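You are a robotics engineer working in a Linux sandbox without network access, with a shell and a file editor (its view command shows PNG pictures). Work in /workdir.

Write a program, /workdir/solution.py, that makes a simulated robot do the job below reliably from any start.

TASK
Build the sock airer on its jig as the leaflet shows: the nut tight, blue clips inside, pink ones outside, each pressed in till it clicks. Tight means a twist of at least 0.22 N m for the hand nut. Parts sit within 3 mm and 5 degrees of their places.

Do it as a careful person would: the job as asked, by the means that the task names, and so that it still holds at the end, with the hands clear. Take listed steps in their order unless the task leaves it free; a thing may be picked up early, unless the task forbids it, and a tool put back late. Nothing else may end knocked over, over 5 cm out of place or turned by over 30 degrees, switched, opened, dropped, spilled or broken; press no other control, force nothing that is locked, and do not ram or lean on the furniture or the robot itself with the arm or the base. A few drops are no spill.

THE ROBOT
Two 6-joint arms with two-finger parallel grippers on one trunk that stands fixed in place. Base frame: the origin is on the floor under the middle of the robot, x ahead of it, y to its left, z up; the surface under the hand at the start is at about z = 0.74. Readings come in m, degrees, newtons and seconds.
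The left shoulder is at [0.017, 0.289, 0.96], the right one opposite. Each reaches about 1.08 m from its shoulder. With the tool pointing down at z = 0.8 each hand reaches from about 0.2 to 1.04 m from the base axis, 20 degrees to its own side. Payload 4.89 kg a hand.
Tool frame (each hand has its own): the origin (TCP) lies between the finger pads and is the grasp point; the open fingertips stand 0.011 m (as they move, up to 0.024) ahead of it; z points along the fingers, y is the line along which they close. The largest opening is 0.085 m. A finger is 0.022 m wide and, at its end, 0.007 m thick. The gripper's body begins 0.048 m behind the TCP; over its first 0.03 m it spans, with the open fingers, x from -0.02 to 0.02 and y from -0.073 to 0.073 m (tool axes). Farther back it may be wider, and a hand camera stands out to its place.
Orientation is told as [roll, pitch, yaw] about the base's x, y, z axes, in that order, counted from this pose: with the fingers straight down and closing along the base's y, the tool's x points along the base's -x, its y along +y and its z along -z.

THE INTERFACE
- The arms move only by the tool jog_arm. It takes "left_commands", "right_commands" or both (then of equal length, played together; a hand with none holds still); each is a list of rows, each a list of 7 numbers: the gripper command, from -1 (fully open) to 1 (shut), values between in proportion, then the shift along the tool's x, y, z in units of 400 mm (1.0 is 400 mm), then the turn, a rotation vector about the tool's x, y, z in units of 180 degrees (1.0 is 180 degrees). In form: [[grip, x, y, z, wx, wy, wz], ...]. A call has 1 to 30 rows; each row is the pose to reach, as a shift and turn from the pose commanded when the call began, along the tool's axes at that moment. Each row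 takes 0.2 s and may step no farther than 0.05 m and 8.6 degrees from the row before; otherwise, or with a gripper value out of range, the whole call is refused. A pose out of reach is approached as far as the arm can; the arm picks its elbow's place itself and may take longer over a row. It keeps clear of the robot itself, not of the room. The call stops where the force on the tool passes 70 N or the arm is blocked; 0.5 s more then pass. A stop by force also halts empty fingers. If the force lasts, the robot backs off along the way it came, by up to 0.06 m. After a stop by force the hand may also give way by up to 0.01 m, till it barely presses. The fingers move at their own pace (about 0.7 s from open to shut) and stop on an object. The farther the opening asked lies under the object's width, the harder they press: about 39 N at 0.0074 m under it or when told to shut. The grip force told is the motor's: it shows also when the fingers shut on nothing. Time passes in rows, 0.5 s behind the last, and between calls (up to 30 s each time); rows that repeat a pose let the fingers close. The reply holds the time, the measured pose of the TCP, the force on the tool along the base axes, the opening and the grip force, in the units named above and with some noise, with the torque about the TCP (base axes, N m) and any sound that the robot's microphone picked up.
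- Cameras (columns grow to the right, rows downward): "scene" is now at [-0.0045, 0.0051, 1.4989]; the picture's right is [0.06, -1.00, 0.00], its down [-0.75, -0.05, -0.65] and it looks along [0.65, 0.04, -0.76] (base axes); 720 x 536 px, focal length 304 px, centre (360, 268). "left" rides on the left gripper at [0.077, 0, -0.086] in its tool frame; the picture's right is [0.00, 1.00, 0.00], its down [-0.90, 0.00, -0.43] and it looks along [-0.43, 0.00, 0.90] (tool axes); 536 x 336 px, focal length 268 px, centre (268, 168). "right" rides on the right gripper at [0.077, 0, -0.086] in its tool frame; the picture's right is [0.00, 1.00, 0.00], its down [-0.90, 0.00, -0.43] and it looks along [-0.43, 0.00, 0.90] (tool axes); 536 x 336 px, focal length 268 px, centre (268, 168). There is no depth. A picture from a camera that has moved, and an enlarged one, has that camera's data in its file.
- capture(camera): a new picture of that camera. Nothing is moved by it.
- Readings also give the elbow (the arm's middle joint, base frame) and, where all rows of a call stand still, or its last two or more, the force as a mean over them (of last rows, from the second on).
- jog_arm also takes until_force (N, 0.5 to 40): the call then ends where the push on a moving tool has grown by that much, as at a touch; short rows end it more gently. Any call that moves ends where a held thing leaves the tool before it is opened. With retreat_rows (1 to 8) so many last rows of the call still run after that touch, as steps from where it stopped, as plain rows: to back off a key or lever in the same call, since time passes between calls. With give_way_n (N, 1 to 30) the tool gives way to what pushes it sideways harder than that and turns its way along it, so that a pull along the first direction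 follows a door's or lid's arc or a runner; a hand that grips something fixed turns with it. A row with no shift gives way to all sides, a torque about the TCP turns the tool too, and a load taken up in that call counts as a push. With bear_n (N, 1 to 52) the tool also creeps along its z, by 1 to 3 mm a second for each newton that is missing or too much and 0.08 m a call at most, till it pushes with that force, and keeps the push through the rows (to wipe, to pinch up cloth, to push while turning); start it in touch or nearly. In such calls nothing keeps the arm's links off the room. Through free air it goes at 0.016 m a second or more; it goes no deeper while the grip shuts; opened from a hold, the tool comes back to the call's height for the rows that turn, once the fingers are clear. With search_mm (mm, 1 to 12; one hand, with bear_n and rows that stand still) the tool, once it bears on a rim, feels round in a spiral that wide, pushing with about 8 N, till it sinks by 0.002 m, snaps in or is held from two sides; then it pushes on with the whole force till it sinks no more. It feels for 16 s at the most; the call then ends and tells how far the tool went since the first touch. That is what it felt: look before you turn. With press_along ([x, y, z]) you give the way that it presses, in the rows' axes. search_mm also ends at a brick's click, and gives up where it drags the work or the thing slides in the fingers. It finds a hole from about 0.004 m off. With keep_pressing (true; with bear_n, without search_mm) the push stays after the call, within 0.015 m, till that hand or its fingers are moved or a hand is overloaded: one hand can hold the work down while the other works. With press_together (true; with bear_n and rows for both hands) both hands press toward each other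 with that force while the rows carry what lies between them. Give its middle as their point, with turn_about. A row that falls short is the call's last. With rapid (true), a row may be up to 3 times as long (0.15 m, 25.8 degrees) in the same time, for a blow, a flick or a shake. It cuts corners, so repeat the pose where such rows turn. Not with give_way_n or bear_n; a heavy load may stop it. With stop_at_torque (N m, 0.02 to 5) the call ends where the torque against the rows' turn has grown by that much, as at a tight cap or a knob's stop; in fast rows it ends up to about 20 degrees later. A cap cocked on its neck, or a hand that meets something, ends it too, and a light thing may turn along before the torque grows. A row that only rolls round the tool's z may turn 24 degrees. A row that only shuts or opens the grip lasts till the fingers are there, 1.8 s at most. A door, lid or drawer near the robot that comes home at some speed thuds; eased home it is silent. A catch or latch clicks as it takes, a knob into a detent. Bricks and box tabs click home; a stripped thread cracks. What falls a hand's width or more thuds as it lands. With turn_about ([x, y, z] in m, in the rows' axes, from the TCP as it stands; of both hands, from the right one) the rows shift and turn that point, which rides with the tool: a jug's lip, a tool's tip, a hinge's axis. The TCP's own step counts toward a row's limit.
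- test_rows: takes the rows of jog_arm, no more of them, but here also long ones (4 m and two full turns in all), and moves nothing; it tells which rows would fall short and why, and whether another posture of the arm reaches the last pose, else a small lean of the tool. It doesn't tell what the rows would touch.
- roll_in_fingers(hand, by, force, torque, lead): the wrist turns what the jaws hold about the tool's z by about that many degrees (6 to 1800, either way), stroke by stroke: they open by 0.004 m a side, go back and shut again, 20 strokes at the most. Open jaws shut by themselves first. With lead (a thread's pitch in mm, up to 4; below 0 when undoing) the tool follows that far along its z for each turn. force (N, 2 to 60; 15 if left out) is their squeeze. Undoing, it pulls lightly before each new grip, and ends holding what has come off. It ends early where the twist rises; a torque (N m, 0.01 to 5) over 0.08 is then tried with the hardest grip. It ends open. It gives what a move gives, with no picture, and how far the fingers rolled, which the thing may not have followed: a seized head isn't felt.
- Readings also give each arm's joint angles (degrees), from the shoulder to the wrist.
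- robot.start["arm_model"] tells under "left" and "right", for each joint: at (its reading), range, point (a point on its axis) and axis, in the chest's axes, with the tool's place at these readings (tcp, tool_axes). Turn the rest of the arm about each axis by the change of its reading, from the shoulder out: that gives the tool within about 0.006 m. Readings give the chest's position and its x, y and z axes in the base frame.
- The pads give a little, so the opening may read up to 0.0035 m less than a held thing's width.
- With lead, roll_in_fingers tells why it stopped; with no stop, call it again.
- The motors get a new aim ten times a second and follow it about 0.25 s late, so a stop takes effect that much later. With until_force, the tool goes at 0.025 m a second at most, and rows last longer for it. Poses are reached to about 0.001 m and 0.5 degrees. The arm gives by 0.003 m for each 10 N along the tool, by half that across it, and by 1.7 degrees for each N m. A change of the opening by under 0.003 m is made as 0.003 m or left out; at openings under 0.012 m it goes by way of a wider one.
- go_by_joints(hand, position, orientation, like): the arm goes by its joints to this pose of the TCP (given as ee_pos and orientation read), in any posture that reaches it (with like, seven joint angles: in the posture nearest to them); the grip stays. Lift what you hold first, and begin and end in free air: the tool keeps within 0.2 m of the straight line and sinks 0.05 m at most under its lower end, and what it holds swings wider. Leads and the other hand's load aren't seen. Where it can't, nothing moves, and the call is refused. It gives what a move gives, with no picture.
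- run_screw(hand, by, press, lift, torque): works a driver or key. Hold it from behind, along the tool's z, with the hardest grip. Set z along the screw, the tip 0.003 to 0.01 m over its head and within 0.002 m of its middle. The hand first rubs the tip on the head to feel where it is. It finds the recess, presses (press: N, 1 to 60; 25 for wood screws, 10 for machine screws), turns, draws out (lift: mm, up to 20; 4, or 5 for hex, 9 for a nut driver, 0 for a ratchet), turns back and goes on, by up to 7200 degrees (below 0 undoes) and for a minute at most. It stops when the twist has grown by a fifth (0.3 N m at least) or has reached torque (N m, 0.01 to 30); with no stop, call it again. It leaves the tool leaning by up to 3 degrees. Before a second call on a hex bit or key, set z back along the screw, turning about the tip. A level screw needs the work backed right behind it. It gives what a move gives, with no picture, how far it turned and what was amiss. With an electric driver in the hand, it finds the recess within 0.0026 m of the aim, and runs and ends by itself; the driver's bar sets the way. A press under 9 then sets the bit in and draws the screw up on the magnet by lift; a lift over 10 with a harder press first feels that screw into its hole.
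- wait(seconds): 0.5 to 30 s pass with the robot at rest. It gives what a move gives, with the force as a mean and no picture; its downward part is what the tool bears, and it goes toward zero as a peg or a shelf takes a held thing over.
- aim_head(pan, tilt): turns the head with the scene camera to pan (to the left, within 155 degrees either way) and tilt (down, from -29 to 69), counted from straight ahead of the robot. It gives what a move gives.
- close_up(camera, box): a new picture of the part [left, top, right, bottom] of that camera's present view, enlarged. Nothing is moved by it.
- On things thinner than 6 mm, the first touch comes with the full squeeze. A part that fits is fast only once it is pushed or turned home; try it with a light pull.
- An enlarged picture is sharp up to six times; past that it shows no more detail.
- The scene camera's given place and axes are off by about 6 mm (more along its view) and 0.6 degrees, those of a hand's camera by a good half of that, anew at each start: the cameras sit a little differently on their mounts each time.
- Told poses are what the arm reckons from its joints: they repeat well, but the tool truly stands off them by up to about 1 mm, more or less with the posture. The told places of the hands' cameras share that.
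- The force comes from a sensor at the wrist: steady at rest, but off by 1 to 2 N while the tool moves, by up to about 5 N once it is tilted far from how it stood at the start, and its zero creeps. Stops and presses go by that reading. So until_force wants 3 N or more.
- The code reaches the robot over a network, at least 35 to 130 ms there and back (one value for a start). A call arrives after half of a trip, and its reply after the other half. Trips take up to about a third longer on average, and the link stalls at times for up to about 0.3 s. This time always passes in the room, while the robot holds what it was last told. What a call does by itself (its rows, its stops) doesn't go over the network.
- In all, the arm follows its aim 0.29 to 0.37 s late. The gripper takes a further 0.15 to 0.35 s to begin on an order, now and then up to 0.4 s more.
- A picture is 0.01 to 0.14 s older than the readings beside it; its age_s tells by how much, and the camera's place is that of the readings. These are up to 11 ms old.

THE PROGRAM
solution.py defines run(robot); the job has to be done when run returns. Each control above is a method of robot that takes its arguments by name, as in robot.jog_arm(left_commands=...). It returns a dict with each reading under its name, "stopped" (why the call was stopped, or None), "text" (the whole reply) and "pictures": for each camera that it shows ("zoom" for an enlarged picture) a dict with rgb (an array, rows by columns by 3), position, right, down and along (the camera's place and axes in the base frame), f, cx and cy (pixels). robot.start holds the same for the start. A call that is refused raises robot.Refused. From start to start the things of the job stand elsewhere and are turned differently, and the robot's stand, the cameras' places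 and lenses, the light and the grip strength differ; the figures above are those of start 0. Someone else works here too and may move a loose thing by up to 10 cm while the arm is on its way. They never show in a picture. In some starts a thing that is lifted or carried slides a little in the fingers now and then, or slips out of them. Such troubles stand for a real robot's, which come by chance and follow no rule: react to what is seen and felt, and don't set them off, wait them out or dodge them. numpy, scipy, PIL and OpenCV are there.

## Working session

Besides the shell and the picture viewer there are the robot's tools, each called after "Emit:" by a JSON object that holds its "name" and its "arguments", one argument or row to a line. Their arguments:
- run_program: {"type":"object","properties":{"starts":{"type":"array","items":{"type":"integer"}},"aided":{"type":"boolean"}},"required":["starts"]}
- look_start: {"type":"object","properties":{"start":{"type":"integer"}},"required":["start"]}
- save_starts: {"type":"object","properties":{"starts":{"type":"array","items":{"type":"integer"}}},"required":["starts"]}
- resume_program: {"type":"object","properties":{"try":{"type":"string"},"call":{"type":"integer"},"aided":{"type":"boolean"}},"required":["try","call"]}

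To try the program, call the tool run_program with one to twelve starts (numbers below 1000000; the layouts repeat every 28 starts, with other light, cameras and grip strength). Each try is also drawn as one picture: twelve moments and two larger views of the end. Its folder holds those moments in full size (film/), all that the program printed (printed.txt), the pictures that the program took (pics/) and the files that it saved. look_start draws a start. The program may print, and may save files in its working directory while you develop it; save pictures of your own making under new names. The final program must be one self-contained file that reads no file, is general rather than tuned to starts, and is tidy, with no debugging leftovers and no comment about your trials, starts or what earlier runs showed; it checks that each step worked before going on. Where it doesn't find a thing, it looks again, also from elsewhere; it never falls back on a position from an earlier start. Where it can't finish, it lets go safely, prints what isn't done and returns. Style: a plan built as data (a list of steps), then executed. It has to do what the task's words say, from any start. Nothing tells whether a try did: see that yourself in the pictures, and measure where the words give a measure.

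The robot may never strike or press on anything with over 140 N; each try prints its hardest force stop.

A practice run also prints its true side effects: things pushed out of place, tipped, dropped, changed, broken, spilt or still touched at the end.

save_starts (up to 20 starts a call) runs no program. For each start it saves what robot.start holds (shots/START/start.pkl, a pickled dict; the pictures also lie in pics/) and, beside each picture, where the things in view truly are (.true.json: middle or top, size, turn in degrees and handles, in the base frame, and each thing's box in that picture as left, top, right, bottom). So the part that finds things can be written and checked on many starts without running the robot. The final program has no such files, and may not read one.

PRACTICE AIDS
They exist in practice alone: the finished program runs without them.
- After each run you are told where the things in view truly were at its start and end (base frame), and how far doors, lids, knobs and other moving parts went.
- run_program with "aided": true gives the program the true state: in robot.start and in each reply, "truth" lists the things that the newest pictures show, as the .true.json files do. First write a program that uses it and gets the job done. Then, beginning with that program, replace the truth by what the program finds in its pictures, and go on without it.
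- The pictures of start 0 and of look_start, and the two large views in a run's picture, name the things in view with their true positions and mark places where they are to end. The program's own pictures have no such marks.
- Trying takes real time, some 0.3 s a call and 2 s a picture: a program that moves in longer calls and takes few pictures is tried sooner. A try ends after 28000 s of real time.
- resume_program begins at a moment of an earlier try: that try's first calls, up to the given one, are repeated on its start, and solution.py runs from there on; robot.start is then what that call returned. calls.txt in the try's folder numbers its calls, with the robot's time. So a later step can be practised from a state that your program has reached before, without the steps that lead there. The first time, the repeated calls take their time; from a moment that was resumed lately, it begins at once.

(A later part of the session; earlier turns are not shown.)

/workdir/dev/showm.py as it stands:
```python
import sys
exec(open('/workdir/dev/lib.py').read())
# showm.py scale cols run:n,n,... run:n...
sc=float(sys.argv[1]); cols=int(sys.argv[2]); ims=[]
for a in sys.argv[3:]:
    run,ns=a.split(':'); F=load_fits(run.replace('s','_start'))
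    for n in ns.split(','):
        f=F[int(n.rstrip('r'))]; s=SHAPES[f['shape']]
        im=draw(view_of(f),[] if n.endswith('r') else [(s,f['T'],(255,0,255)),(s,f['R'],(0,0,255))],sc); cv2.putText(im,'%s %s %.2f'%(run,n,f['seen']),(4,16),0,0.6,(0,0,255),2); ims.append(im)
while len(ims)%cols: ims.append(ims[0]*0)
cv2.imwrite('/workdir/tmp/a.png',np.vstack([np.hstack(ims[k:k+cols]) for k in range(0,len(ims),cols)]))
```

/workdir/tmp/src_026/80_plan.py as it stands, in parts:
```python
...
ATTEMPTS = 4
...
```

Emit:
{"name": "run_program", "arguments": {
  "starts": [2,4,5,7,11,12,15,19,23,27],
  "aided": true
}}

```text
start 2: the program ran to its end; ended at 1497 s after 645 calls; force stops 0; side effects: none; picture: runs/027_start2/film.png
truly, at the start (base frame, m): airer arm middle [0.782, 0.242, 0.747], turned -33.0 degrees; airer arm middle [0.818, 0.489, 0.747], turned 16.0 degrees; airer arm middle [0.644, 0.389, 0.747], turned -83.0 degrees; airer arm middle [0.785, 0.346, 0.747], turned -25.0 degrees; airer arm middle [0.762, 0.438, 0.747], turned 2.0 degrees; airer arm middle [0.578, 0.133, 0.747], turned -119.0 degrees; sock clip middle [0.956, -0.239, 0.778], turned 17.0 degrees; sock clip middle [0.906, -0.254, 0.778], turned 17.0 degrees; sock clip middle [0.843, -0.225, 0.778], turned 17.0 degrees; sock clip middle [0.943, -0.195, 0.778], turned 17.0 degrees; sock clip middle [0.817, -0.137, 0.778], turned 17.0 degrees; sock clip middle [0.83, -0.181, 0.778], turned 17.0 degrees; sock clip middle [0.866, -0.122, 0.778], turned 17.0 degrees; sock clip middle [0.893, -0.21, 0.778], turned 17.0 degrees; sock clip middle [0.93, -0.151, 0.778], turned 17.0 degrees; sock clip middle [0.88, -0.166, 0.778], turned 17.0 degrees
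truly, at the end (base frame, m): airer arm middle [0.845, 0.09, 0.825], turned 31.0 degrees; airer arm middle [0.845, 0.009, 0.825], turned -30.0 degrees; airer arm middle [0.705, 0.009, 0.825], turned -149.0 degrees; airer arm middle [0.705, 0.09, 0.825], turned 151.0 degrees; airer arm middle [0.775, -0.031, 0.825], turned -90.0 degrees; airer arm middle [0.776, 0.131, 0.825], turned 90.0 degrees; sock clip middle [0.842, 0.01, 0.854], turned -30.0 degrees; sock clip middle [0.775, -0.028, 0.854], turned 90.0 degrees; sock clip middle [0.843, 0.089, 0.854], turned 31.0 degrees; sock clip middle [0.708, 0.011, 0.854], turned 31.0 degrees; sock clip middle [0.776, 0.128, 0.854], turned 90.0 degrees; sock clip middle [0.708, 0.088, 0.854], turned -29.0 degrees; sock clip middle [0.889, 0.116, 0.854], turned 30.0 degrees; sock clip middle [0.776, -0.082, 0.854], turned 90.0 degrees; sock clip middle [0.889, -0.017, 0.854], turned -30.0 degrees; sock clip middle [0.776, 0.182, 0.854], turned 90.0 degrees
fit arm 1: the left hand did not get where it was sent: stopped in row 6 (left hand): the held thing left the tool; the commanded pose is now the measured one
fit arm 6: the left hand did not get where it was sent: stopped in row 12 (left hand): the held thing left the tool; the commanded pose is now the measured one
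fit pink clip 2: practice drop
fit pink clip 2: practice drop
fit pink clip 2: practice drop
The airer is built.

start 4: the program ran to its end; ended at 3256 s after 1288 calls; force stops 0; side effects: none; picture: runs/027_start4/film.png
truly, at the start (base frame, m): airer arm middle [0.537, 0.1, 0.747], turned 4.0 degrees; airer arm middle [0.677, 0.156, 0.747], turned 13.0 degrees; airer arm middle [0.596, 0.277, 0.747], turned -1.0 degrees; airer arm middle [0.71, 0.227, 0.747], turned 13.0 degrees; airer arm middle [0.45, 0.029, 0.747], turned -23.0 degrees; airer arm middle [0.712, 0.368, 0.747], turned -51.0 degrees; sock clip middle [0.788, -0.36, 0.778], turned 34.0 degrees; sock clip middle [0.745, -0.39, 0.778], turned 34.0 degrees; sock clip middle [0.677, -0.381, 0.778], turned 34.0 degrees; sock clip middle [0.762, -0.322, 0.778], turned 34.0 degrees; sock clip middle [0.625, -0.305, 0.778], turned 34.0 degrees; sock clip middle [0.651, -0.343, 0.778], turned 34.0 degrees; sock clip middle [0.668, -0.276, 0.778], turned 34.0 degrees; sock clip middle [0.72, -0.352, 0.778], turned 34.0 degrees; sock clip middle [0.736, -0.284, 0.778], turned 34.0 degrees; sock clip middle [0.694, -0.314, 0.778], turned 34.0 degrees
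truly, at the end (base frame, m): airer arm middle [0.695, -0.141, 0.825], turned -30.0 degrees; airer arm middle [0.696, -0.06, 0.825], turned 30.0 degrees; airer arm middle [0.555, -0.059, 0.825], turned 150.0 degrees; airer arm middle [0.555, -0.141, 0.825], turned -149.0 degrees; airer arm middle [0.625, -0.019, 0.825], turned 91.0 degrees; airer arm middle [0.626, -0.181, 0.825], turned -89.0 degrees; sock clip middle [0.558, -0.061, 0.854], turned 150.0 degrees; sock clip middle [0.558, -0.139, 0.854], turned 31.0 degrees; sock clip middle [0.626, -0.178, 0.854], turned -89.0 degrees; sock clip middle [0.693, -0.062, 0.854], turned 30.0 degrees; sock clip middle [0.693, -0.139, 0.854], turned -30.0 degrees; sock clip middle [0.625, -0.022, 0.854], turned 91.0 degrees; sock clip middle [0.624, 0.032, 0.854], turned 91.0 degrees; sock clip middle [0.627, -0.232, 0.854], turned 91.0 degrees; sock clip middle [0.74, -0.035, 0.854], turned 30.0 degrees; sock clip middle [0.511, -0.167, 0.854], turned 30.0 degrees
fit blue clip 4: practice drop
fit blue clip 4: the blue clip stops 9 mm over its seat
fit blue clip 4: the blue clip stops 9 mm over its seat
fit pink clip 1: practice drop
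fit pink clip 5: practice drop
fit pink clip 5: the pink clip stops 10 mm over its seat
The airer is built.

start 5: the program ran to its end; ended at 2144 s after 870 calls; force stops 0; side effects: none; picture: runs/027_start5/film.png
truly, at the start (base frame, m): airer arm middle [0.829, 0.167, 0.747], turned -4.0 degrees; airer arm middle [0.847, 0.313, 0.747], turned -80.0 degrees; airer arm middle [0.779, 0.274, 0.747], turned -87.0 degrees; airer arm middle [0.587, 0.338, 0.747], turned 18.0 degrees; airer arm middle [0.651, 0.202, 0.747], turned -144.0 degrees; airer arm middle [0.688, 0.443, 0.747], turned -67.0 degrees; sock clip middle [0.694, -0.308, 0.778], turned -37.0 degrees; sock clip middle [0.653, -0.277, 0.778], turned -37.0 degrees; sock clip middle [0.638, -0.209, 0.778], turned -37.0 degrees; sock clip middle [0.722, -0.271, 0.778], turned -37.0 degrees; sock clip middle [0.693, -0.135, 0.778], turned -37.0 degrees; sock clip middle [0.666, -0.172, 0.778], turned -37.0 degrees; sock clip middle [0.735, -0.166, 0.778], turned -37.0 degrees; sock clip middle [0.68, -0.24, 0.778], turned -37.0 degrees; sock clip middle [0.749, -0.234, 0.778], turned -37.0 degrees; sock clip middle [0.708, -0.203, 0.778], turned -37.0 degrees
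truly, at the end (base frame, m): airer arm middle [0.776, -0.082, 0.825], turned -89.0 degrees; airer arm middle [0.775, 0.081, 0.825], turned 91.0 degrees; airer arm middle [0.846, 0.041, 0.825], turned 30.0 degrees; airer arm middle [0.705, -0.041, 0.825], turned -149.0 degrees; airer arm middle [0.846, -0.04, 0.825], turned -28.0 degrees; airer arm middle [0.705, 0.04, 0.825], turned 151.0 degrees; sock clip middle [0.708, 0.038, 0.854], turned -29.0 degrees; sock clip middle [0.671, -0.234, 0.764], turned 91.0 degrees; sock clip middle [0.843, 0.039, 0.854], turned 31.0 degrees; sock clip middle [0.775, 0.078, 0.854], turned -89.0 degrees; sock clip middle [0.66, -0.09, 0.746], turned -176.0 degrees; sock clip middle [0.844, -0.039, 0.854], turned -28.0 degrees; sock clip middle [0.745, -0.193, 0.778], turned -31.0 degrees; sock clip middle [0.702, -0.274, 0.778], turned -37.0 degrees; sock clip middle [0.768, -0.257, 0.778], turned -30.0 degrees; sock clip middle [0.723, -0.234, 0.778], turned -28.0 degrees
fit blue clip 4: practice drop
fit blue clip 4: practice drop
fit blue clip 5: the blue clip stops 6 mm over its seat
fit blue clip 5: the right hand did not get where it was sent: stopped in row 4 (right hand): the held thing left the tool; the commanded pose is now the measured one
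fit blue clip 5: the fingers did not get the blue clip
fit blue clip 5: the fingers did not get the blue clip
Not done: fit blue clip 5, fit blue clip 6, fit pink clip 1, fit pink clip 2, fit pink clip 3, fit pink clip 4, fit pink clip 5, fit pink clip 6, square up the airer again, check the clips

start 7: the program ran to its end; ended at 1260 s after 556 calls; force stops 0; side effects: none; picture: runs/027_start7/film.png
truly, at the start (base frame, m): airer arm middle [0.688, 0.349, 0.747], turned -12.0 degrees; airer arm middle [0.877, 0.137, 0.747], turned 40.0 degrees; airer arm middle [0.764, 0.231, 0.747], turned 8.0 degrees; airer arm middle [0.91, 0.28, 0.747], turned 28.0 degrees; airer arm middle [0.675, 0.086, 0.747], turned 57.0 degrees; airer arm middle [0.789, 0.419, 0.747], turned 78.0 degrees; sock clip middle [0.807, -0.415, 0.778], turned -13.0 degrees; sock clip middle [0.756, -0.404, 0.778], turned -13.0 degrees; sock clip middle [0.716, -0.347, 0.778], turned -13.0 degrees; sock clip middle [0.817, -0.37, 0.778], turned -13.0 degrees; sock clip middle [0.736, -0.258, 0.778], turned -13.0 degrees; sock clip middle [0.726, -0.303, 0.778], turned -13.0 degrees; sock clip middle [0.787, -0.269, 0.778], turned -13.0 degrees; sock clip middle [0.766, -0.359, 0.778], turned -13.0 degrees; sock clip middle [0.827, -0.326, 0.778], turned -13.0 degrees; sock clip middle [0.777, -0.314, 0.778], turned -13.0 degrees
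truly, at the end (base frame, m): airer arm middle [0.895, -0.092, 0.825], turned -30.0 degrees; airer arm middle [0.826, 0.031, 0.825], turned 89.0 degrees; airer arm middle [0.895, -0.01, 0.825], turned 30.0 degrees; airer arm middle [0.755, -0.091, 0.825], turned -149.0 degrees; airer arm middle [0.755, -0.01, 0.825], turned 151.0 degrees; airer arm middle [0.825, -0.132, 0.825], turned -90.0 degrees; sock clip middle [0.801, -0.408, 0.778], turned -15.0 degrees; sock clip middle [0.736, -0.27, 0.761], turned -10.0 degrees; sock clip middle [0.893, -0.012, 0.854], turned 30.0 degrees; sock clip middle [0.892, -0.09, 0.854], turned -30.0 degrees; sock clip middle [0.818, -0.224, 0.746], turned 122.0 degrees; sock clip middle [0.756, -0.166, 0.746], turned 123.0 degrees; sock clip middle [0.786, -0.262, 0.778], turned -15.0 degrees; sock clip middle [0.763, -0.351, 0.778], turned -10.0 degrees; sock clip middle [0.824, -0.319, 0.778], turned -15.0 degrees; sock clip middle [0.774, -0.306, 0.778], turned -15.0 degrees
fit arm 6: the left hand did not get where it was sent: stopped in row 18 (left hand): the held thing left the tool; the commanded pose is now the measured one
fit arm 6: the green arm is not made out in the fingers
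fit arm 6: the left hand did not get where it was sent: stopped in row 25 (left hand): the held thing left the tool; the commanded pose is now the measured one
fit blue clip 1: the right hand did not get where it was sent: stopped in row 8 (right hand): the held thing left the tool; the commanded pose is now the measured one
fit blue clip 1: the right hand did not get where it was sent: stopped in row 8 (right hand): the held thing left the tool; the commanded pose is now the measured one
fit blue clip 3: practice drop
fit blue clip 3: the fingers did not get the blue clip
fit blue clip 3: the fingers did not get the blue clip
fit blue clip 3: the fingers did not get the blue clip
Not done: fit blue clip 3, fit blue clip 4, fit blue clip 5, fit blue clip 6, fit pink clip 1, fit pink clip 2, fit pink clip 3, fit pink clip 4, fit pink clip 5, fit pink clip 6, square up the airer again, check the clips

start 11: the program ran to its end; ended at 1343 s after 588 calls; force stops 0; side effects: none; picture: runs/027_start11/film.png
truly, at the start (base frame, m): airer arm middle [0.777, 0.11, 0.747], turned -14.0 degrees; airer arm middle [0.584, 0.169, 0.747], turned -159.0 degrees; airer arm middle [0.522, 0.03, 0.747], turned -176.0 degrees; airer arm middle [0.728, 0.189, 0.747], turned -151.0 degrees; airer arm middle [0.69, 0.356, 0.747], turned 85.0 degrees; airer arm middle [0.562, 0.339, 0.747], turned 84.0 degrees; sock clip middle [0.719, -0.455, 0.778], turned -34.0 degrees; sock clip middle [0.676, -0.426, 0.778], turned -34.0 degrees; sock clip middle [0.659, -0.358, 0.778], turned -34.0 degrees; sock clip middle [0.745, -0.417, 0.778], turned -34.0 degrees; sock clip middle [0.711, -0.282, 0.778], turned -34.0 degrees; sock clip middle [0.685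, -0.32, 0.778], turned -34.0 degrees; sock clip middle [0.754, -0.312, 0.778], turned -34.0 degrees; sock clip middle [0.702, -0.388, 0.778], turned -34.0 degrees; sock clip middle [0.771, -0.379, 0.778], turned -34.0 degrees; sock clip middle [0.728, -0.35, 0.778], turned -34.0 degrees
truly, at the end (base frame, m): airer arm middle [0.796, -0.091, 0.825], turned -30.0 degrees; airer arm middle [0.724, 0.031, 0.825], turned 92.0 degrees; airer arm middle [0.654, -0.012, 0.825], turned 152.0 degrees; airer arm middle [0.795, -0.009, 0.825], turned 32.0 degrees; airer arm middle [0.726, -0.132, 0.825], turned -89.0 degrees; airer arm middle [0.656, -0.091, 0.825], turned -149.0 degrees; sock clip middle [0.715, -0.44, 0.778], turned -41.0 degrees; sock clip middle [0.658, -0.09, 0.854], turned 31.0 degrees; sock clip middle [0.657, -0.013, 0.854], turned -28.0 degrees; sock clip middle [0.69, -0.312, 0.78], turned 151.0 degrees; sock clip middle [0.793, -0.01, 0.854], turned 32.0 degrees; sock clip middle [0.724, 0.028, 0.854], turned -88.0 degrees; sock clip middle [0.766, -0.302, 0.778], turned -41.0 degrees; sock clip middle [0.705, -0.371, 0.778], turned -41.0 degrees; sock clip middle [0.774, -0.371, 0.778], turned -41.0 degrees; sock clip middle [0.735, -0.337, 0.778], turned -41.0 degrees
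fit blue clip 5: practice drop
fit blue clip 5: the fingers did not get the blue clip
fit blue clip 5: the fingers did not get the blue clip
fit blue clip 5: the fingers did not get the blue clip
Not done: fit blue clip 5, fit blue clip 6, fit pink clip 1, fit pink clip 2, fit pink clip 3, fit pink clip 4, fit pink clip 5, fit pink clip 6, square up the airer again, check the clips

start 12: the program ran to its end; ended at 1547 s after 630 calls; force stops 0; side effects: none; picture: runs/027_start12/film.png
truly, at the start (base frame, m): airer arm middle [0.612, 0.179, 0.747], turned 143.0 degrees; airer arm middle [0.78, 0.449, 0.747], turned -33.0 degrees; airer arm middle [0.625, 0.273, 0.747], turned 22.0 degrees; airer arm middle [0.653, 0.36, 0.747], turned 168.0 degrees; airer arm middle [0.884, 0.334, 0.747], turned 62.0 degrees; airer arm middle [0.772, 0.186, 0.747], turned -81.0 degrees; sock clip middle [0.776, -0.335, 0.778], turned 3.0 degrees; sock clip middle [0.724, -0.338, 0.778], turned 3.0 degrees; sock clip middle [0.669, -0.295, 0.778], turned 3.0 degrees; sock clip middle [0.773, -0.289, 0.778], turned 3.0 degrees; sock clip middle [0.664, -0.203, 0.778], turned 3.0 degrees; sock clip middle [0.667, -0.249, 0.778], turned 3.0 degrees; sock clip middle [0.716, -0.2, 0.778], turned 3.0 degrees; sock clip middle [0.721, -0.292, 0.778], turned 3.0 degrees; sock clip middle [0.771, -0.243, 0.778], turned 3.0 degrees; sock clip middle [0.719, -0.246, 0.778], turned 3.0 degrees
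truly, at the end (base frame, m): airer arm middle [0.775, 0.081, 0.825], turned 91.0 degrees; airer arm middle [0.846, -0.041, 0.825], turned -30.0 degrees; airer arm middle [0.705, 0.039, 0.825], turned 151.0 degrees; airer arm middle [0.706, -0.041, 0.825], turned -149.0 degrees; airer arm middle [0.776, -0.081, 0.825], turned -89.0 degrees; airer arm middle [0.846, 0.04, 0.825], turned 30.0 degrees; sock clip middle [0.776, -0.078, 0.854], turned 91.0 degrees; sock clip middle [0.843, -0.04, 0.854], turned -30.0 degrees; sock clip middle [0.708, -0.039, 0.854], turned 31.0 degrees; sock clip middle [0.708, 0.038, 0.854], turned -29.0 degrees; sock clip middle [0.843, 0.039, 0.854], turned 30.0 degrees; sock clip middle [0.775, 0.078, 0.854], turned 91.0 degrees; sock clip middle [0.775, 0.132, 0.854], turned 91.0 degrees; sock clip middle [0.709, -0.112, 0.746], turned -93.0 degrees; sock clip middle [0.662, -0.067, 0.854], turned 31.0 degrees; sock clip middle [0.661, 0.064, 0.854], turned -29.0 degrees
fit arm 1: the left hand did not get where it was sent: stopped in row 7 (left hand): the held thing left the tool; the commanded pose is now the measured one
fit blue clip 5: practice drop
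fit pink clip 5: practice drop
fit pink clip 5: practice drop
fit pink clip 6: no hand can take the pink clip to its place
fit pink clip 6: no hand can take the pink clip to its place
fit pink clip 6: no hand can take the pink clip to its place
fit pink clip 6: no hand can take the pink clip to its place
Not done: fit pink clip 6, square up the airer again, check the clips

start 15: the program ran to its end; ended at 1188 s after 502 calls; force stops 0; side effects: none; picture: runs/027_start15/film.png
truly, at the start (base frame, m): airer arm middle [0.691, 0.172, 0.747], turned -174.0 degrees; airer arm middle [0.523, 0.421, 0.747], turned -153.0 degrees; airer arm middle [0.653, 0.243, 0.747], turned 26.0 degrees; airer arm middle [0.615, 0.31, 0.747], turned 2.0 degrees; airer arm middle [0.759, 0.345, 0.747], turned 7.0 degrees; airer arm middle [0.74, 0.464, 0.747], turned -133.0 degrees; sock clip middle [0.662, -0.361, 0.778], turned -28.0 degrees; sock clip middle [0.616, -0.336, 0.778], turned -28.0 degrees; sock clip middle [0.593, -0.271, 0.778], turned -28.0 degrees; sock clip middle [0.684, -0.321, 0.778], turned -28.0 degrees; sock clip middle [0.636, -0.19, 0.778], turned -28.0 degrees; sock clip middle [0.615, -0.231, 0.778], turned -28.0 degrees; sock clip middle [0.682, -0.215, 0.778], turned -28.0 degrees; sock clip middle [0.638, -0.296, 0.778], turned -28.0 degrees; sock clip middle [0.706, -0.28, 0.778], turned -28.0 degrees; sock clip middle [0.66, -0.256, 0.778], turned -28.0 degrees
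truly, at the end (base frame, m): airer arm middle [0.676, -0.081, 0.825], turned -88.0 degrees; airer arm middle [0.603, 0.038, 0.825], turned 152.0 degrees; airer arm middle [0.746, -0.039, 0.825], turned -28.0 degrees; airer arm middle [0.744, 0.042, 0.825], turned 32.0 degrees; airer arm middle [0.673, 0.081, 0.825], turned 92.0 degrees; airer arm middle [0.606, -0.042, 0.825], turned -148.0 degrees; sock clip middle [0.647, -0.344, 0.778], turned -36.0 degrees; sock clip middle [0.605, -0.314, 0.778], turned -35.0 degrees; sock clip middle [0.673, 0.078, 0.854], turned -88.0 degrees; sock clip middle [0.643, -0.192, 0.761], turned -22.0 degrees; sock clip middle [0.743, -0.038, 0.854], turned -29.0 degrees; sock clip middle [0.741, 0.041, 0.854], turned 32.0 degrees; sock clip middle [0.684, -0.202, 0.778], turned -36.0 degrees; sock clip middle [0.632, -0.277, 0.778], turned -36.0 degrees; sock clip middle [0.7, -0.27, 0.778], turned -36.0 degrees; sock clip middle [0.658, -0.239, 0.778], turned -47.0 degrees
fit arm 1: the left hand did not get where it was sent: stopped in row 7 (left hand): the held thing left the tool; the commanded pose is now the measured one
fit blue clip 4: practice drop
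fit blue clip 4: practice drop
fit blue clip 4: the fingers did not get the blue clip
fit blue clip 4: the fingers did not get the blue clip
Not done: fit blue clip 4, fit blue clip 5, fit blue clip 6, fit pink clip 1, fit pink clip 2, fit pink clip 3, fit pink clip 4, fit pink clip 5, fit pink clip 6, square up the airer again, check the clips

start 19: the program ran to its end; ended at 1199 s after 543 calls; force stops 0; side effects: none; picture: runs/027_start19/film.png
truly, at the start (base frame, m): airer arm middle [0.551, 0.167, 0.747], turned 11.0 degrees; airer arm middle [0.407, 0.237, 0.747], turned -134.0 degrees; airer arm middle [0.544, 0.29, 0.747], turned 20.0 degrees; airer arm middle [0.724, 0.283, 0.747], turned -19.0 degrees; airer arm middle [0.564, 0.42, 0.747], turned -12.0 degrees; airer arm middle [0.612, 0.546, 0.747], turned -5.0 degrees; sock clip middle [0.523, -0.323, 0.778], turned -30.0 degrees; sock clip middle [0.479, -0.296, 0.778], turned -30.0 degrees; sock clip middle [0.457, -0.23, 0.778], turned -30.0 degrees; sock clip middle [0.547, -0.283, 0.778], turned -30.0 degrees; sock clip middle [0.504, -0.151, 0.778], turned -30.0 degrees; sock clip middle [0.48, -0.191, 0.778], turned -30.0 degrees; sock clip middle [0.549, -0.177, 0.778], turned -30.0 degrees; sock clip middle [0.502, -0.257, 0.778], turned -30.0 degrees; sock clip middle [0.57, -0.243, 0.778], turned -30.0 degrees; sock clip middle [0.525, -0.217, 0.778], turned -30.0 degrees
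truly, at the end (base frame, m): airer arm middle [0.694, -0.041, 0.825], turned -30.0 degrees; airer arm middle [0.555, 0.041, 0.825], turned 150.0 degrees; airer arm middle [0.625, 0.081, 0.825], turned 90.0 degrees; airer arm middle [0.695, 0.04, 0.825], turned 31.0 degrees; airer arm middle [0.554, -0.04, 0.825], turned -150.0 degrees; airer arm middle [0.624, -0.081, 0.825], turned -90.0 degrees; sock clip middle [0.692, -0.04, 0.854], turned -30.0 degrees; sock clip middle [0.624, -0.078, 0.854], turned -90.0 degrees; sock clip middle [0.557, 0.04, 0.854], turned -30.0 degrees; sock clip middle [0.556, -0.038, 0.854], turned 30.0 degrees; sock clip middle [0.692, 0.039, 0.854], turned 31.0 degrees; sock clip middle [0.625, 0.078, 0.854], turned -90.0 degrees; sock clip middle [0.625, 0.132, 0.854], turned -90.0 degrees; sock clip middle [0.502, -0.257, 0.778], turned -30.0 degrees; sock clip middle [0.57, -0.243, 0.778], turned -30.0 degrees; sock clip middle [0.541, -0.078, 0.83], turned -8.0 degrees
fit blue clip 5: practice drop
fit pink clip 3: practice drop
fit pink clip 3: the fingers did not get the pink clip
fit pink clip 3: the fingers did not get the pink clip
fit pink clip 3: the fingers did not get the pink clip
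Not done: fit pink clip 3, fit pink clip 4, fit pink clip 5, fit pink clip 6, square up the airer again, check the clips

start 23: the program ran to its end; ended at 1103 s after 480 calls; force stops 0; side effects: none; picture: runs/027_start23/film.png
truly, at the start (base frame, m): airer arm middle [0.844, -0.103, 0.747], turned -68.0 degrees; airer arm middle [0.38, 0.165, 0.747], turned 79.0 degrees; airer arm middle [0.463, 0.131, 0.747], turned 48.0 degrees; airer arm middle [0.729, 0.352, 0.747], turned 89.0 degrees; airer arm middle [0.522, 0.282, 0.747], turned 22.0 degrees; airer arm middle [0.602, 0.442, 0.747], turned 47.0 degrees; sock clip middle [0.782, -0.388, 0.778], turned -20.0 degrees; sock clip middle [0.733, -0.371, 0.778], turned -20.0 degrees; sock clip middle [0.699, -0.31, 0.778], turned -20.0 degrees; sock clip middle [0.797, -0.345, 0.778], turned -20.0 degrees; sock clip middle [0.73, -0.223, 0.778], turned -20.0 degrees; sock clip middle [0.715, -0.267, 0.778], turned -20.0 degrees; sock clip middle [0.779, -0.241, 0.778], turned -20.0 degrees; sock clip middle [0.748, -0.327, 0.778], turned -20.0 degrees; sock clip middle [0.813, -0.302, 0.778], turned -20.0 degrees; sock clip middle [0.764, -0.284, 0.778], turned -20.0 degrees
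truly, at the end (base frame, m): airer arm middle [0.695, -0.01, 0.825], turned 31.0 degrees; airer arm middle [0.555, -0.01, 0.825], turned 151.0 degrees; airer arm middle [0.625, 0.031, 0.825], turned 91.0 degrees; airer arm middle [0.624, -0.132, 0.825], turned -90.0 degrees; airer arm middle [0.555, -0.09, 0.825], turned -150.0 degrees; airer arm middle [0.695, -0.092, 0.825], turned -30.0 degrees; sock clip middle [0.782, -0.389, 0.778], turned -19.0 degrees; sock clip middle [0.733, -0.371, 0.778], turned -19.0 degrees; sock clip middle [0.699, -0.311, 0.778], turned -19.0 degrees; sock clip middle [0.797, -0.345, 0.778], turned -19.0 degrees; sock clip middle [0.448, 0.12, 0.746], turned -90.0 degrees; sock clip middle [0.714, -0.267, 0.778], turned -19.0 degrees; sock clip middle [0.783, -0.249, 0.779], turned -7.0 degrees; sock clip middle [0.748, -0.328, 0.778], turned -19.0 degrees; sock clip middle [0.812, -0.302, 0.778], turned -19.0 degrees; sock clip middle [0.763, -0.285, 0.778], turned -19.0 degrees
fit blue clip 1: practice drop
fit blue clip 1: practice drop
fit blue clip 1: practice drop
fit blue clip 1: no hand can take the blue clip to its place
Not done: fit blue clip 1, fit blue clip 2, fit blue clip 3, fit blue clip 4, fit blue clip 5, fit blue clip 6, fit pink clip 1, fit pink clip 2, fit pink clip 3, fit pink clip 4, fit pink clip 5, fit pink clip 6, square up the airer again, check the clips

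start 27: the program ran to its end; ended at 960 s after 372 calls; force stops 0; side effects: none; picture: runs/027_start27/film.png
truly, at the start (base frame, m): airer arm middle [0.859, -0.08, 0.747], turned -84.0 degrees; airer arm middle [0.493, 0.053, 0.747], turned -107.0 degrees; airer arm middle [0.652, 0.128, 0.747], turned -86.0 degrees; airer arm middle [0.727, 0.226, 0.747], turned 178.0 degrees; airer arm middle [0.499, 0.424, 0.747], turned 56.0 degrees; airer arm middle [0.55, 0.304, 0.747], turned 161.0 degrees; sock clip middle [0.756, -0.475, 0.778], turned -6.0 degrees; sock clip middle [0.704, -0.469, 0.778], turned -6.0 degrees; sock clip middle [0.658, -0.418, 0.778], turned -6.0 degrees; sock clip middle [0.761, -0.429, 0.778], turned -6.0 degrees; sock clip middle [0.667, -0.327, 0.778], turned -6.0 degrees; sock clip middle [0.663, -0.372, 0.778], turned -6.0 degrees; sock clip middle [0.719, -0.332, 0.778], turned -6.0 degrees; sock clip middle [0.709, -0.424, 0.778], turned -6.0 degrees; sock clip middle [0.766, -0.383, 0.778], turned -6.0 degrees; sock clip middle [0.714, -0.378, 0.778], turned -6.0 degrees
truly, at the end (base frame, m): airer arm middle [0.745, -0.14, 0.825], turned -29.0 degrees; airer arm middle [0.674, -0.019, 0.825], turned 91.0 degrees; airer arm middle [0.745, -0.059, 0.825], turned 31.0 degrees; airer arm middle [0.672, -0.182, 0.825], turned -92.0 degrees; airer arm middle [0.605, -0.141, 0.825], turned -150.0 degrees; airer arm middle [0.604, -0.061, 0.825], turned 152.0 degrees; sock clip middle [0.672, -0.179, 0.854], turned 87.0 degrees; sock clip middle [0.607, -0.14, 0.854], turned 30.0 degrees; sock clip middle [0.674, -0.022, 0.854], turned 91.0 degrees; sock clip middle [0.607, -0.062, 0.854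], turned -29.0 degrees; sock clip middle [0.742, -0.06, 0.854], turned 31.0 degrees; sock clip middle [0.636, -0.163, 0.824], turned 156.0 degrees; sock clip middle [0.719, -0.332, 0.778], turned -6.0 degrees; sock clip middle [0.709, -0.424, 0.778], turned -6.0 degrees; sock clip middle [0.766, -0.383, 0.778], turned -6.0 degrees; sock clip middle [0.714, -0.378, 0.778], turned -6.0 degrees
fit blue clip 2: practice drop
fit blue clip 6: no hand can take the blue clip to its place
fit blue clip 6: no hand can take the blue clip to its place
fit blue clip 6: no hand can take the blue clip to its place
fit blue clip 6: no hand can take the blue clip to its place
Not done: fit blue clip 6, fit pink clip 1, fit pink clip 2, fit pink clip 3, fit pink clip 4, fit pink clip 5, fit pink clip 6, square up the airer again, check the clips
```

```bash
cd /workdir && cp -r src tmp/src_027 && for s in 2 4 5 7 11 12 15 19 23 27; do echo "== $s"; grep -h "^SURVEY" runs/027_start$s/log.txt | sed 's/SURVEY -> //; s/x[-0-9.]* //g' | cut -c1-110; done; grep -h "stop_at_torque" runs/027_start{2,4}/log.txt | cut -c1-200
```

```text
== 2
-0.10 (y-0.2 a0.1) (y-1.4 a-0.7) (y0.2 a-0.1) (y0.3 a-0.1) (y0.3 a0.0) (y-0.8 a-0.6)
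1.09 (y3.1 a1.5) (y1.3 a1.0) (y3.3 a2.1) (y2.9 a1.7) (y2.8 a1.3) (y2.3 a0.9)
-0.31 (y0.2 a0.1) (y-1.1 a-0.4) (y0.8 a0.8) (y-0.6 a0.3) (y-1.3 a-0.1) (y-1.6 a-0.5)
-0.01 (y0.1 a0.4) (y-1.7 a-0.0) (y0.6 a1.0) (y0.8 a0.6) (y1.1 a0.3) (y-0.2 a-0.2)
-0.00 (y0.2 a0.4) (y-1.7 a-0.0) (y0.6 a1.1) (y0.7 a0.6) (y1.0 a0.3) (y-0.2 a-0.2)
== 4
0.31 (y0.2 a0.2) (y-0.7 a-0.1) (y1.3 a0.7) (y0.1 a0.0) (y1.5 a0.3) (y1.7 a0.4)
1.80 (y3.9 a2.2) (y3.0 a1.4) (y5.3 a2.8) (y3.5 a1.8) (y4.8 a2.5) (y5.4 a2.7)
0.08 (y-0.2 a0.4) (y-1.3 a-0.3) (y1.2 a1.1) (y-0.4 a0.0) (y1.3 a0.9) (y1.5 a1.1)
0.64 (y1.8 a1.0) (y0.3 a0.3) (y1.6 a1.4) (y0.3 a0.6) (y2.3 a1.4) (y3.6 a1.8)
0.44 (y0.7 a0.8) (y-1.0 a-0.1) (y1.6 a1.3) (y0.5 a0.4) (y2.5 a1.3) (y2.6 a1.5)
0.15 (y0.5 a0.5) (y-1.2 a-0.3) (y0.9 a1.0) (y-0.7 a0.1) (y1.4 a1.0) (y2.1 a1.2)
0.16 (y0.6 a0.6) (y-1.3 a-0.3) (y0.8 a1.0) (y-0.7 a0.1) (y1.6 a1.1) (y2.2 a1.2)
== 5
-0.13 (y0.6 a-0.2) (y0.7 a0.5) (y-2.4 a-0.5) (y-0.6 a0.5) (y-0.2 a-0.3) (y0.2 a-0.6)
2.14 (y6.1 a3.2) (y3.9 a2.0) (y5.2 a2.9) (y5.2 a2.7) (y4.5 a2.0) (y5.7 a2.7)
0.46 (y2.6 a1.5) (y0.2 a0.3) (y1.1 a1.2) (y0.9 a1.0) (y0.5 a0.4) (y2.1 a1.1)
0.45 (y2.4 a1.5) (y0.3 a0.3) (y1.3 a1.2) (y1.1 a1.0) (y0.3 a0.4) (y1.8 a1.1)
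0.41 (y2.6 a1.5) (y0.2 a0.3) (y1.0 a1.1) (y0.7 a0.9) (y0.2 a0.3) (y1.9 a1.0)
== 7
0.34 (y-0.2 a0.1) (y0.6 a0.1) (y1.2 a0.1) (y1.8 a0.9) (y1.5 a0.8) (y0.1 a0.4)
1.24 (y1.7 a1.0) (y2.3 a1.3) (y1.1 a0.8) (y4.5 a2.4) (y4.9 a2.4) (y3.5 a1.6)
-0.24 (y-2.0 a-0.5) (y-0.3 a-0.1) (y-1.2 a-0.6) (y1.3 a0.9) (y0.6 a0.9) (y-1.0 a0.1)
== 11
-0.08 (y1.1 a0.5) (y0.1 a0.4) (y0.6 a0.9) (y-0.3 a0.2) (y-0.8 a-0.4) (y-1.2 a-0.7)
1.57 (y4.6 a2.5) (y4.0 a2.5) (y5.1 a3.0) (y3.0 a1.5) (y3.6 a1.5) (y2.4 a0.6)
-0.02 (y0.5 a0.9) (y0.1 a0.9) (y1.5 a1.4) (y-0.3 a-0.1) (y0.0 a-0.1) (y-1.4 a-1.0)
== 12
-0.05 (y-0.9 a-0.1) (y-1.1 a0.1) (y0.5 a0.3) (y0.5 a-0.1) (y0.6 a0.1) (y-0.2 a-0.2)
1.55 (y3.3 a1.9) (y3.0 a1.9) (y4.6 a2.6) (y4.0 a1.8) (y4.1 a1.9) (y3.4 a1.7)
0.40 (y0.9 a0.7) (y0.9 a0.8) (y2.2 a1.5) (y1.1 a0.7) (y0.8 a0.7) (y0.5 a0.5)
0.42 (y1.1 a0.8) (y1.1 a0.8) (y2.2 a1.5) (y1.0 a0.7) (y0.8 a0.8) (y0.6 a0.6)
0.38 (y1.0 a0.7) (y0.5 a0.7) (y1.7 a1.4) (y0.9 a0.7) (y1.2 a0.7) (y1.0 a0.5)
== 15
0.42 (y-0.6 a0.1) (y-0.1 a0.5) (y1.0 a0.5) (y2.2 a0.6) (y2.3 a0.6) (y1.0 a0.2)
1.83 (y3.9 a1.9) (y4.8 a2.5) (y4.5 a2.5) (y4.7 a2.7) (y4.8 a2.6) (y3.9 a2.0)
0.87 (y1.2 a0.9) (y1.9 a1.5) (y2.1 a1.5) (y2.9 a1.8) (y3.2 a1.7) (y1.9 a1.1)
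0.19 (y0.0 a0.2) (y0.9 a0.8) (y0.7 a0.9) (y1.0 a1.1) (y1.1 a1.0) (y0.2 a0.4)
== 19
-0.24 (y-1.0 a-0.4) (y-1.0 a-0.2) (y-0.6 a-0.1) (y-0.5 a-0.3) (y-0.6 a-0.7) (y0.4 a-0.0)
1.22 (y3.5 a2.2) (y2.2 a1.8) (y2.5 a1.7) (y2.5 a1.1) (y3.7 a1.5) (y3.4 a1.5)
-0.36 (y-0.3 a0.6) (y-1.4 a0.2) (y-0.9 a0.1) (y-0.9 a-0.4) (y0.0 a-0.1) (y-0.6 a-0.1)
0.13 (y1.1 a1.1) (y-0.1 a0.7) (y0.3 a0.6) (y-0.0 a0.1) (y0.9 a0.3) (y0.5 a0.4)
== 23
-0.17 (y-1.0 a-0.6) (y0.5 a0.1) (y2.0 a0.9) (y-1.1 a-0.7) (y-1.3 a-0.5) (y-1.4 a-0.4)
1.47 (y4.1 a2.1) (y4.4 a2.2) (y5.9 a3.0) (y2.6 a1.3) (y2.0 a1.1) (y2.2 a1.4)
-0.15 (y0.6 a0.6) (y0.8 a0.6) (y1.9 a1.3) (y-1.4 a-0.4) (y-1.9 a-0.5) (y-1.4 a-0.3)
== 27
-0.20 (y-0.8 a0.3) (y-0.9 a-0.0) (y0.5 a-0.3) (y-0.4 a-0.7) (y-0.0 a-0.4) (y-1.4 a-0.5)
1.91 (y4.2 a2.4) (y4.9 a2.1) (y6.6 a2.8) (y4.2 a1.5) (y4.2 a2.3) (y3.0 a2.0)
0.32 (y0.7 a0.8) (y1.2 a0.5) (y2.9 a1.2) (y0.3 a-0.0) (y0.5 a0.7) (y-0.5 a0.4)
    t679.3 l 3 {'stop_at_torque': 0.09999999999999999} [0.7751, 0.0496, 0.8615] [-0.1, -0.2, -18.8] F [0.1, 0.4, 1.5] w 0.0336 17.5 
    t592.0 r 3 {'stop_at_torque': 0.09999999999999999} [0.6249, -0.1, 0.8612] [-0.1, 0.2, 16.1] F [0.1, 0.2, 1.3] w 0.0332 18.0 stopped in row 3 (right hand): the torque grew by the amount asked; the 
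    t3209.6 r 3 {'stop_at_torque': 0.09999999999999999} [0.6253, -0.1002, 0.8616] [0.1, -0.2, 17.2] F [-1.8, -0.4, 1.8] w 0.0332 18.1 
    t3233.6 r 3 {'stop_at_torque': 0.09999999999999999} [0.6247, -0.1001, 0.8614] [0.0, -0.3, 17.4] F [-2.1, -0.6, 1.8] w 0.0332 17.8 stopped in row 3 (right hand): the torque grew by the amount asked
```

```bash
cd /workdir && for s in 7 11 15 19; do echo "== $s"; n=$(grep -n "TROUBLE the fingers did not get" runs/027_start$s/log.txt | head -1 | cut -d: -f1); head -$n runs/027_start$s/log.txt | tail -14 | grep -v "^  fit\|settle\|-> None" | cut -c1-215 | tail -9; done
```

```text
== 7
   TRUTH sock clip [0.736, -0.27, 0.761] -10.0 tilt 91 [0.754, 0.768]
CHOOSE_GRASP -> cost 16 right blue clip at [731.0 -300.6 760.8 | -92.02 -0.34 170.96] tool [733.1 -288.2 782.7 | 0.34 3.98 80.98] hold [11.1 -0.0 22.8 | 96.00 0.00 -90.00] rolls 80 57 spare 0.225 0.126 STAGED [640.0
    t1125.7 r 2  [0.7539, -0.1836, 0.8848] [-24.3, -25.8, -43.2] F [-0.9, -0.4, -0.6] w 0.0257 0.1 
    t1130.2 r 19  [0.7325, -0.2886, 0.8165] [0.6, 4.3, 81.0] F [-0.4, 0.6, 0.3] w 0.0257 0.0 
    t1135.3 r 12 {'until_force': 5} [0.7332, -0.2883, 0.7886] [0.1, 3.8, 81.0] F [-0.1, -0.3, 0.5] w 0.0257 0.1 stopped in row 12 (right hand): touch
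    t1136.2 r 1  [0.7332, -0.2884, 0.7897] [0.1, 3.8, 81.0] F [0.1, -0.2, 0.1] w 0.0257 0.0 
    t1137.9 r 5  [0.7327, -0.2884, 0.8233] [0.1, 3.8, 81.0] F [-0.7, -0.6, -0.4] w 0.0257 0.0 
TROUBLE the fingers did not get the blue clip
== 11
   TRUTH sock clip [0.689, -0.312, 0.78] 146.0 tilt 24 [0.749, 0.812]
CHOOSE_GRASP -> cost 14 right blue clip at [683.3 -321.2 808.9 | -23.88 -0.08 146.81] tool [682.5 -322.4 812.1 | 23.88 0.08 -33.19] hold [-0.0 0.0 3.5 | 0.00 -0.00 180.00] rolls -23 -103 spare 0.258 0.171
    t1244.0 r 2  [0.7202, -0.22, 0.8826] [-10.8, 33.3, 71.3] F [-1.1, -0.1, -0.7] w 0.0244 0.0 
    t1248.3 r 18  [0.6814, -0.3223, 0.8463] [23.8, 0.1, -33.3] F [0.5, -0.7, -0.4] w 0.0244 0.1 
    t1251.2 r 12 {'until_force': 5} [0.6836, -0.3248, 0.8345] [23.1, 3.1, -39.8] F [0.3, -0.6, 0.2] w 0.0244 0.0 stopped in row 7 (right hand): touch
    t1252.1 r 1  [0.6836, -0.3238, 0.8353] [23.1, 3.0, -39.8] F [0.2, -0.7, -0.7] w 0.0244 0.0 
    t1253.8 r 5  [0.6836, -0.324, 0.8695] [23.1, 3.0, -39.8] F [0.5, -0.9, -0.6] w 0.0244 0.0 
TROUBLE the fingers did not get the blue clip
== 15
   TRUTH sock clip [0.643, -0.192, 0.761] -22.0 tilt 91 [0.754, 0.768]
   TRUTH sock clip [0.658, -0.239, 0.778] -36.0 tilt 0 [0.747, 0.81]
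CHOOSE_GRASP -> cost 28 right blue clip at [631.5 -221.5 760.6 | -90.86 0.98 158.82] tool [632.3 -218.4 781.1 | -0.99 -0.86 68.84] hold [3.5 -0.0 20.5 | 90.00 0.00 -90.00] rolls 62 50 spare 0.290 0.094 STAGED [600.0
    t1132.4 r 2  [0.6292, -0.1167, 0.8942] [-16.9, 11.3, 64.2] F [-1.3, -1.1, 0.0] w 0.0255 0.0 
    t1134.4 r 6  [0.6321, -0.2185, 0.8147] [-1.0, -1.1, 68.8] F [-0.8, -1.3, 0.7] w 0.0255 0.0 
    t1137.7 r 12 {'until_force': 5} [0.6329, -0.2182, 0.7892] [-1.2, -1.1, 68.8] F [-1.0, -0.3, 1.4] w 0.0255 0.2 stopped in row 12 (right hand): touch
    t1138.7 r 1  [0.632, -0.2182, 0.7905] [-1.1, -1.1, 68.8] F [-0.9, -0.9, 0.6] w 0.0255 0.1 
    t1140.5 r 5  [0.6317, -0.2185, 0.8236] [-1.0, -1.1, 68.8] F [0.3, -0.7, -0.9] w 0.0255 0.0 
TROUBLE the fingers did not get the blue clip
== 19
   TRUTH sock clip [0.54, -0.077, 0.83] -9.0 tilt 74 [0.813, 0.848]
CHOOSE_GRASP -> cost 80 right pink clip at [546.9 -47.7 839.7 | -73.53 14.14 -8.72] tool [549.6 -59.6 857.2 | -16.46 -30.47 -90.19] hold [19.1 -0.0 9.5 | 42.00 -0.00 -90.00] rolls -129 -120 spare 0.155 0.089 STAGED 
    t1079.5 r 2  [0.5669, 0.0199, 0.957] [-34.6, -4.5, -6.6] F [0.2, -0.1, 0.4] w 0.0248 0.1 
    t1083.6 r 17  [0.5497, -0.0602, 0.8918] [-16.3, -30.6, -90.2] F [-0.3, -0.1, 0.8] w 0.0248 0.0 
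    t1086.8 r 12 {'until_force': 5} [0.5501, -0.0604, 0.858] [-16.3, -30.6, -90.3] F [0.0, 0.2, 0.9] w 0.0248 0.0 
    t1088.2 r 2  [0.5501, -0.0604, 0.8582] [-16.2, -30.7, -90.3] F [-0.8, -0.8, 1.5] w 0.0176 36.5 
    t1089.6 r 2  [0.5499, -0.0604, 0.8571] [-16.2, -30.7, -90.4] F [-0.1, -0.5, 0.8] w 0.0248 0.0 
    t1091.3 r 5  [0.5499, -0.0605, 0.892] [-16.1, -30.7, -90.4] F [-0.8, -0.2, 0.3] w 0.0248 0.0 
TROUBLE the fingers did not get the pink clip
```

```bash
cd /workdir
for s in 7 11 15 19; do n=$(grep -n "TROUBLE the fingers did not get" runs/027_start$s/log.txt | head -1 | cut -d: -f1); head -$n runs/027_start$s/log.txt | grep "^  fit" | tail -1 | cut -c1-100;  head -$n runs/027_start$s/log.txt | grep "fit.*board" | cut -c1-100 | tail -3; done; grep -h " w 0.01[4-9].* [23][0-9]\.[0-9] $\| w 0.02[0-2].* [234][0-9]\.[0-9] $" runs/027_start*/log.txt | grep -o " w 0.0[0-9]*" | sort | uniq -c | tr '\n' ' '
```

```text
  fit 190 clip blue [730.7 -300.6 760.8 | -92.02 -0.34 170.83] seen 0.70 of 166 f 921
  fit 148 board wood [771.4 -337.6 754.6 | -0.00 0.00 167.34] seen 0.74 of 107 f 268
  fit 163 board wood [771.5 -336.8 754.6 | 0.00 0.00 167.48] seen 0.84 of 162 f 268
  fit 184 board wood [769.3 -327.8 754.6 | -0.00 -0.00 165.52] seen 0.72 of 81 f 268
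  fit 188 clip blue [683.7 -323.3 808.2 | -23.70 -3.05 140.08] seen 0.96 of 116 f 1060
  fit 175 board wood [721.7 -351.9 755.0 | 0.00 0.00 139.27] seen 0.86 of 162 f 268
  fit 181 board wood [722.0 -352.7 755.0 | 0.00 0.00 139.17] seen 0.87 of 162 f 268
  fit 182 board wood [721.5 -353.4 755.0 | 0.00 0.00 139.22] seen 0.77 of 73 f 268
  fit 201 clip None [631.3 -221.3 760.6 | -90.86 0.98 158.56] seen 0.92 of 167 f 943
  fit 15 board wood [649.4 -275.2 754.3 | 0.00 0.00 151.70] seen 0.72 of 162 f 268
  fit 177 board wood [645.2 -283.0 754.3 | 0.00 -0.00 149.61] seen 0.92 of 103 f 268
  fit 194 board wood [644.0 -258.5 754.3 | -0.00 0.00 144.82] seen 0.58 of 117 f 268
  fit 196 clip pink [546.5 -48.4 839.5 | -73.49 14.09 -8.55] seen 0.99 of 67 f 1211
  fit 15 board wood [514.6 -235.9 755.0 | 0.00 -0.00 149.50] seen 0.75 of 162 f 268
  fit 162 board wood [514.2 -236.2 755.0 | 0.00 -0.00 149.62] seen 0.87 of 126 f 268
  fit 190 board wood [513.8 -237.8 755.0 | -0.00 -0.00 149.74] seen 0.82 of 99 f 268
      7  w 0.014       3  w 0.0145       7  w 0.0153      10  w 0.0155      56  w 0.0156      21  w 0.0158      44  w 0.0159     117  w 0.016      46  w 0.0161      45  w 0.0164       3  w 0.0172       8  w 0.0176       8  w 0.018       9  w 0.0208 
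```

```bash
cd /workdir && python dev/showm.py 1.0 3 027s7:185,190 027s11:183,188 027s15:196,201
```

```text
(no output)
```

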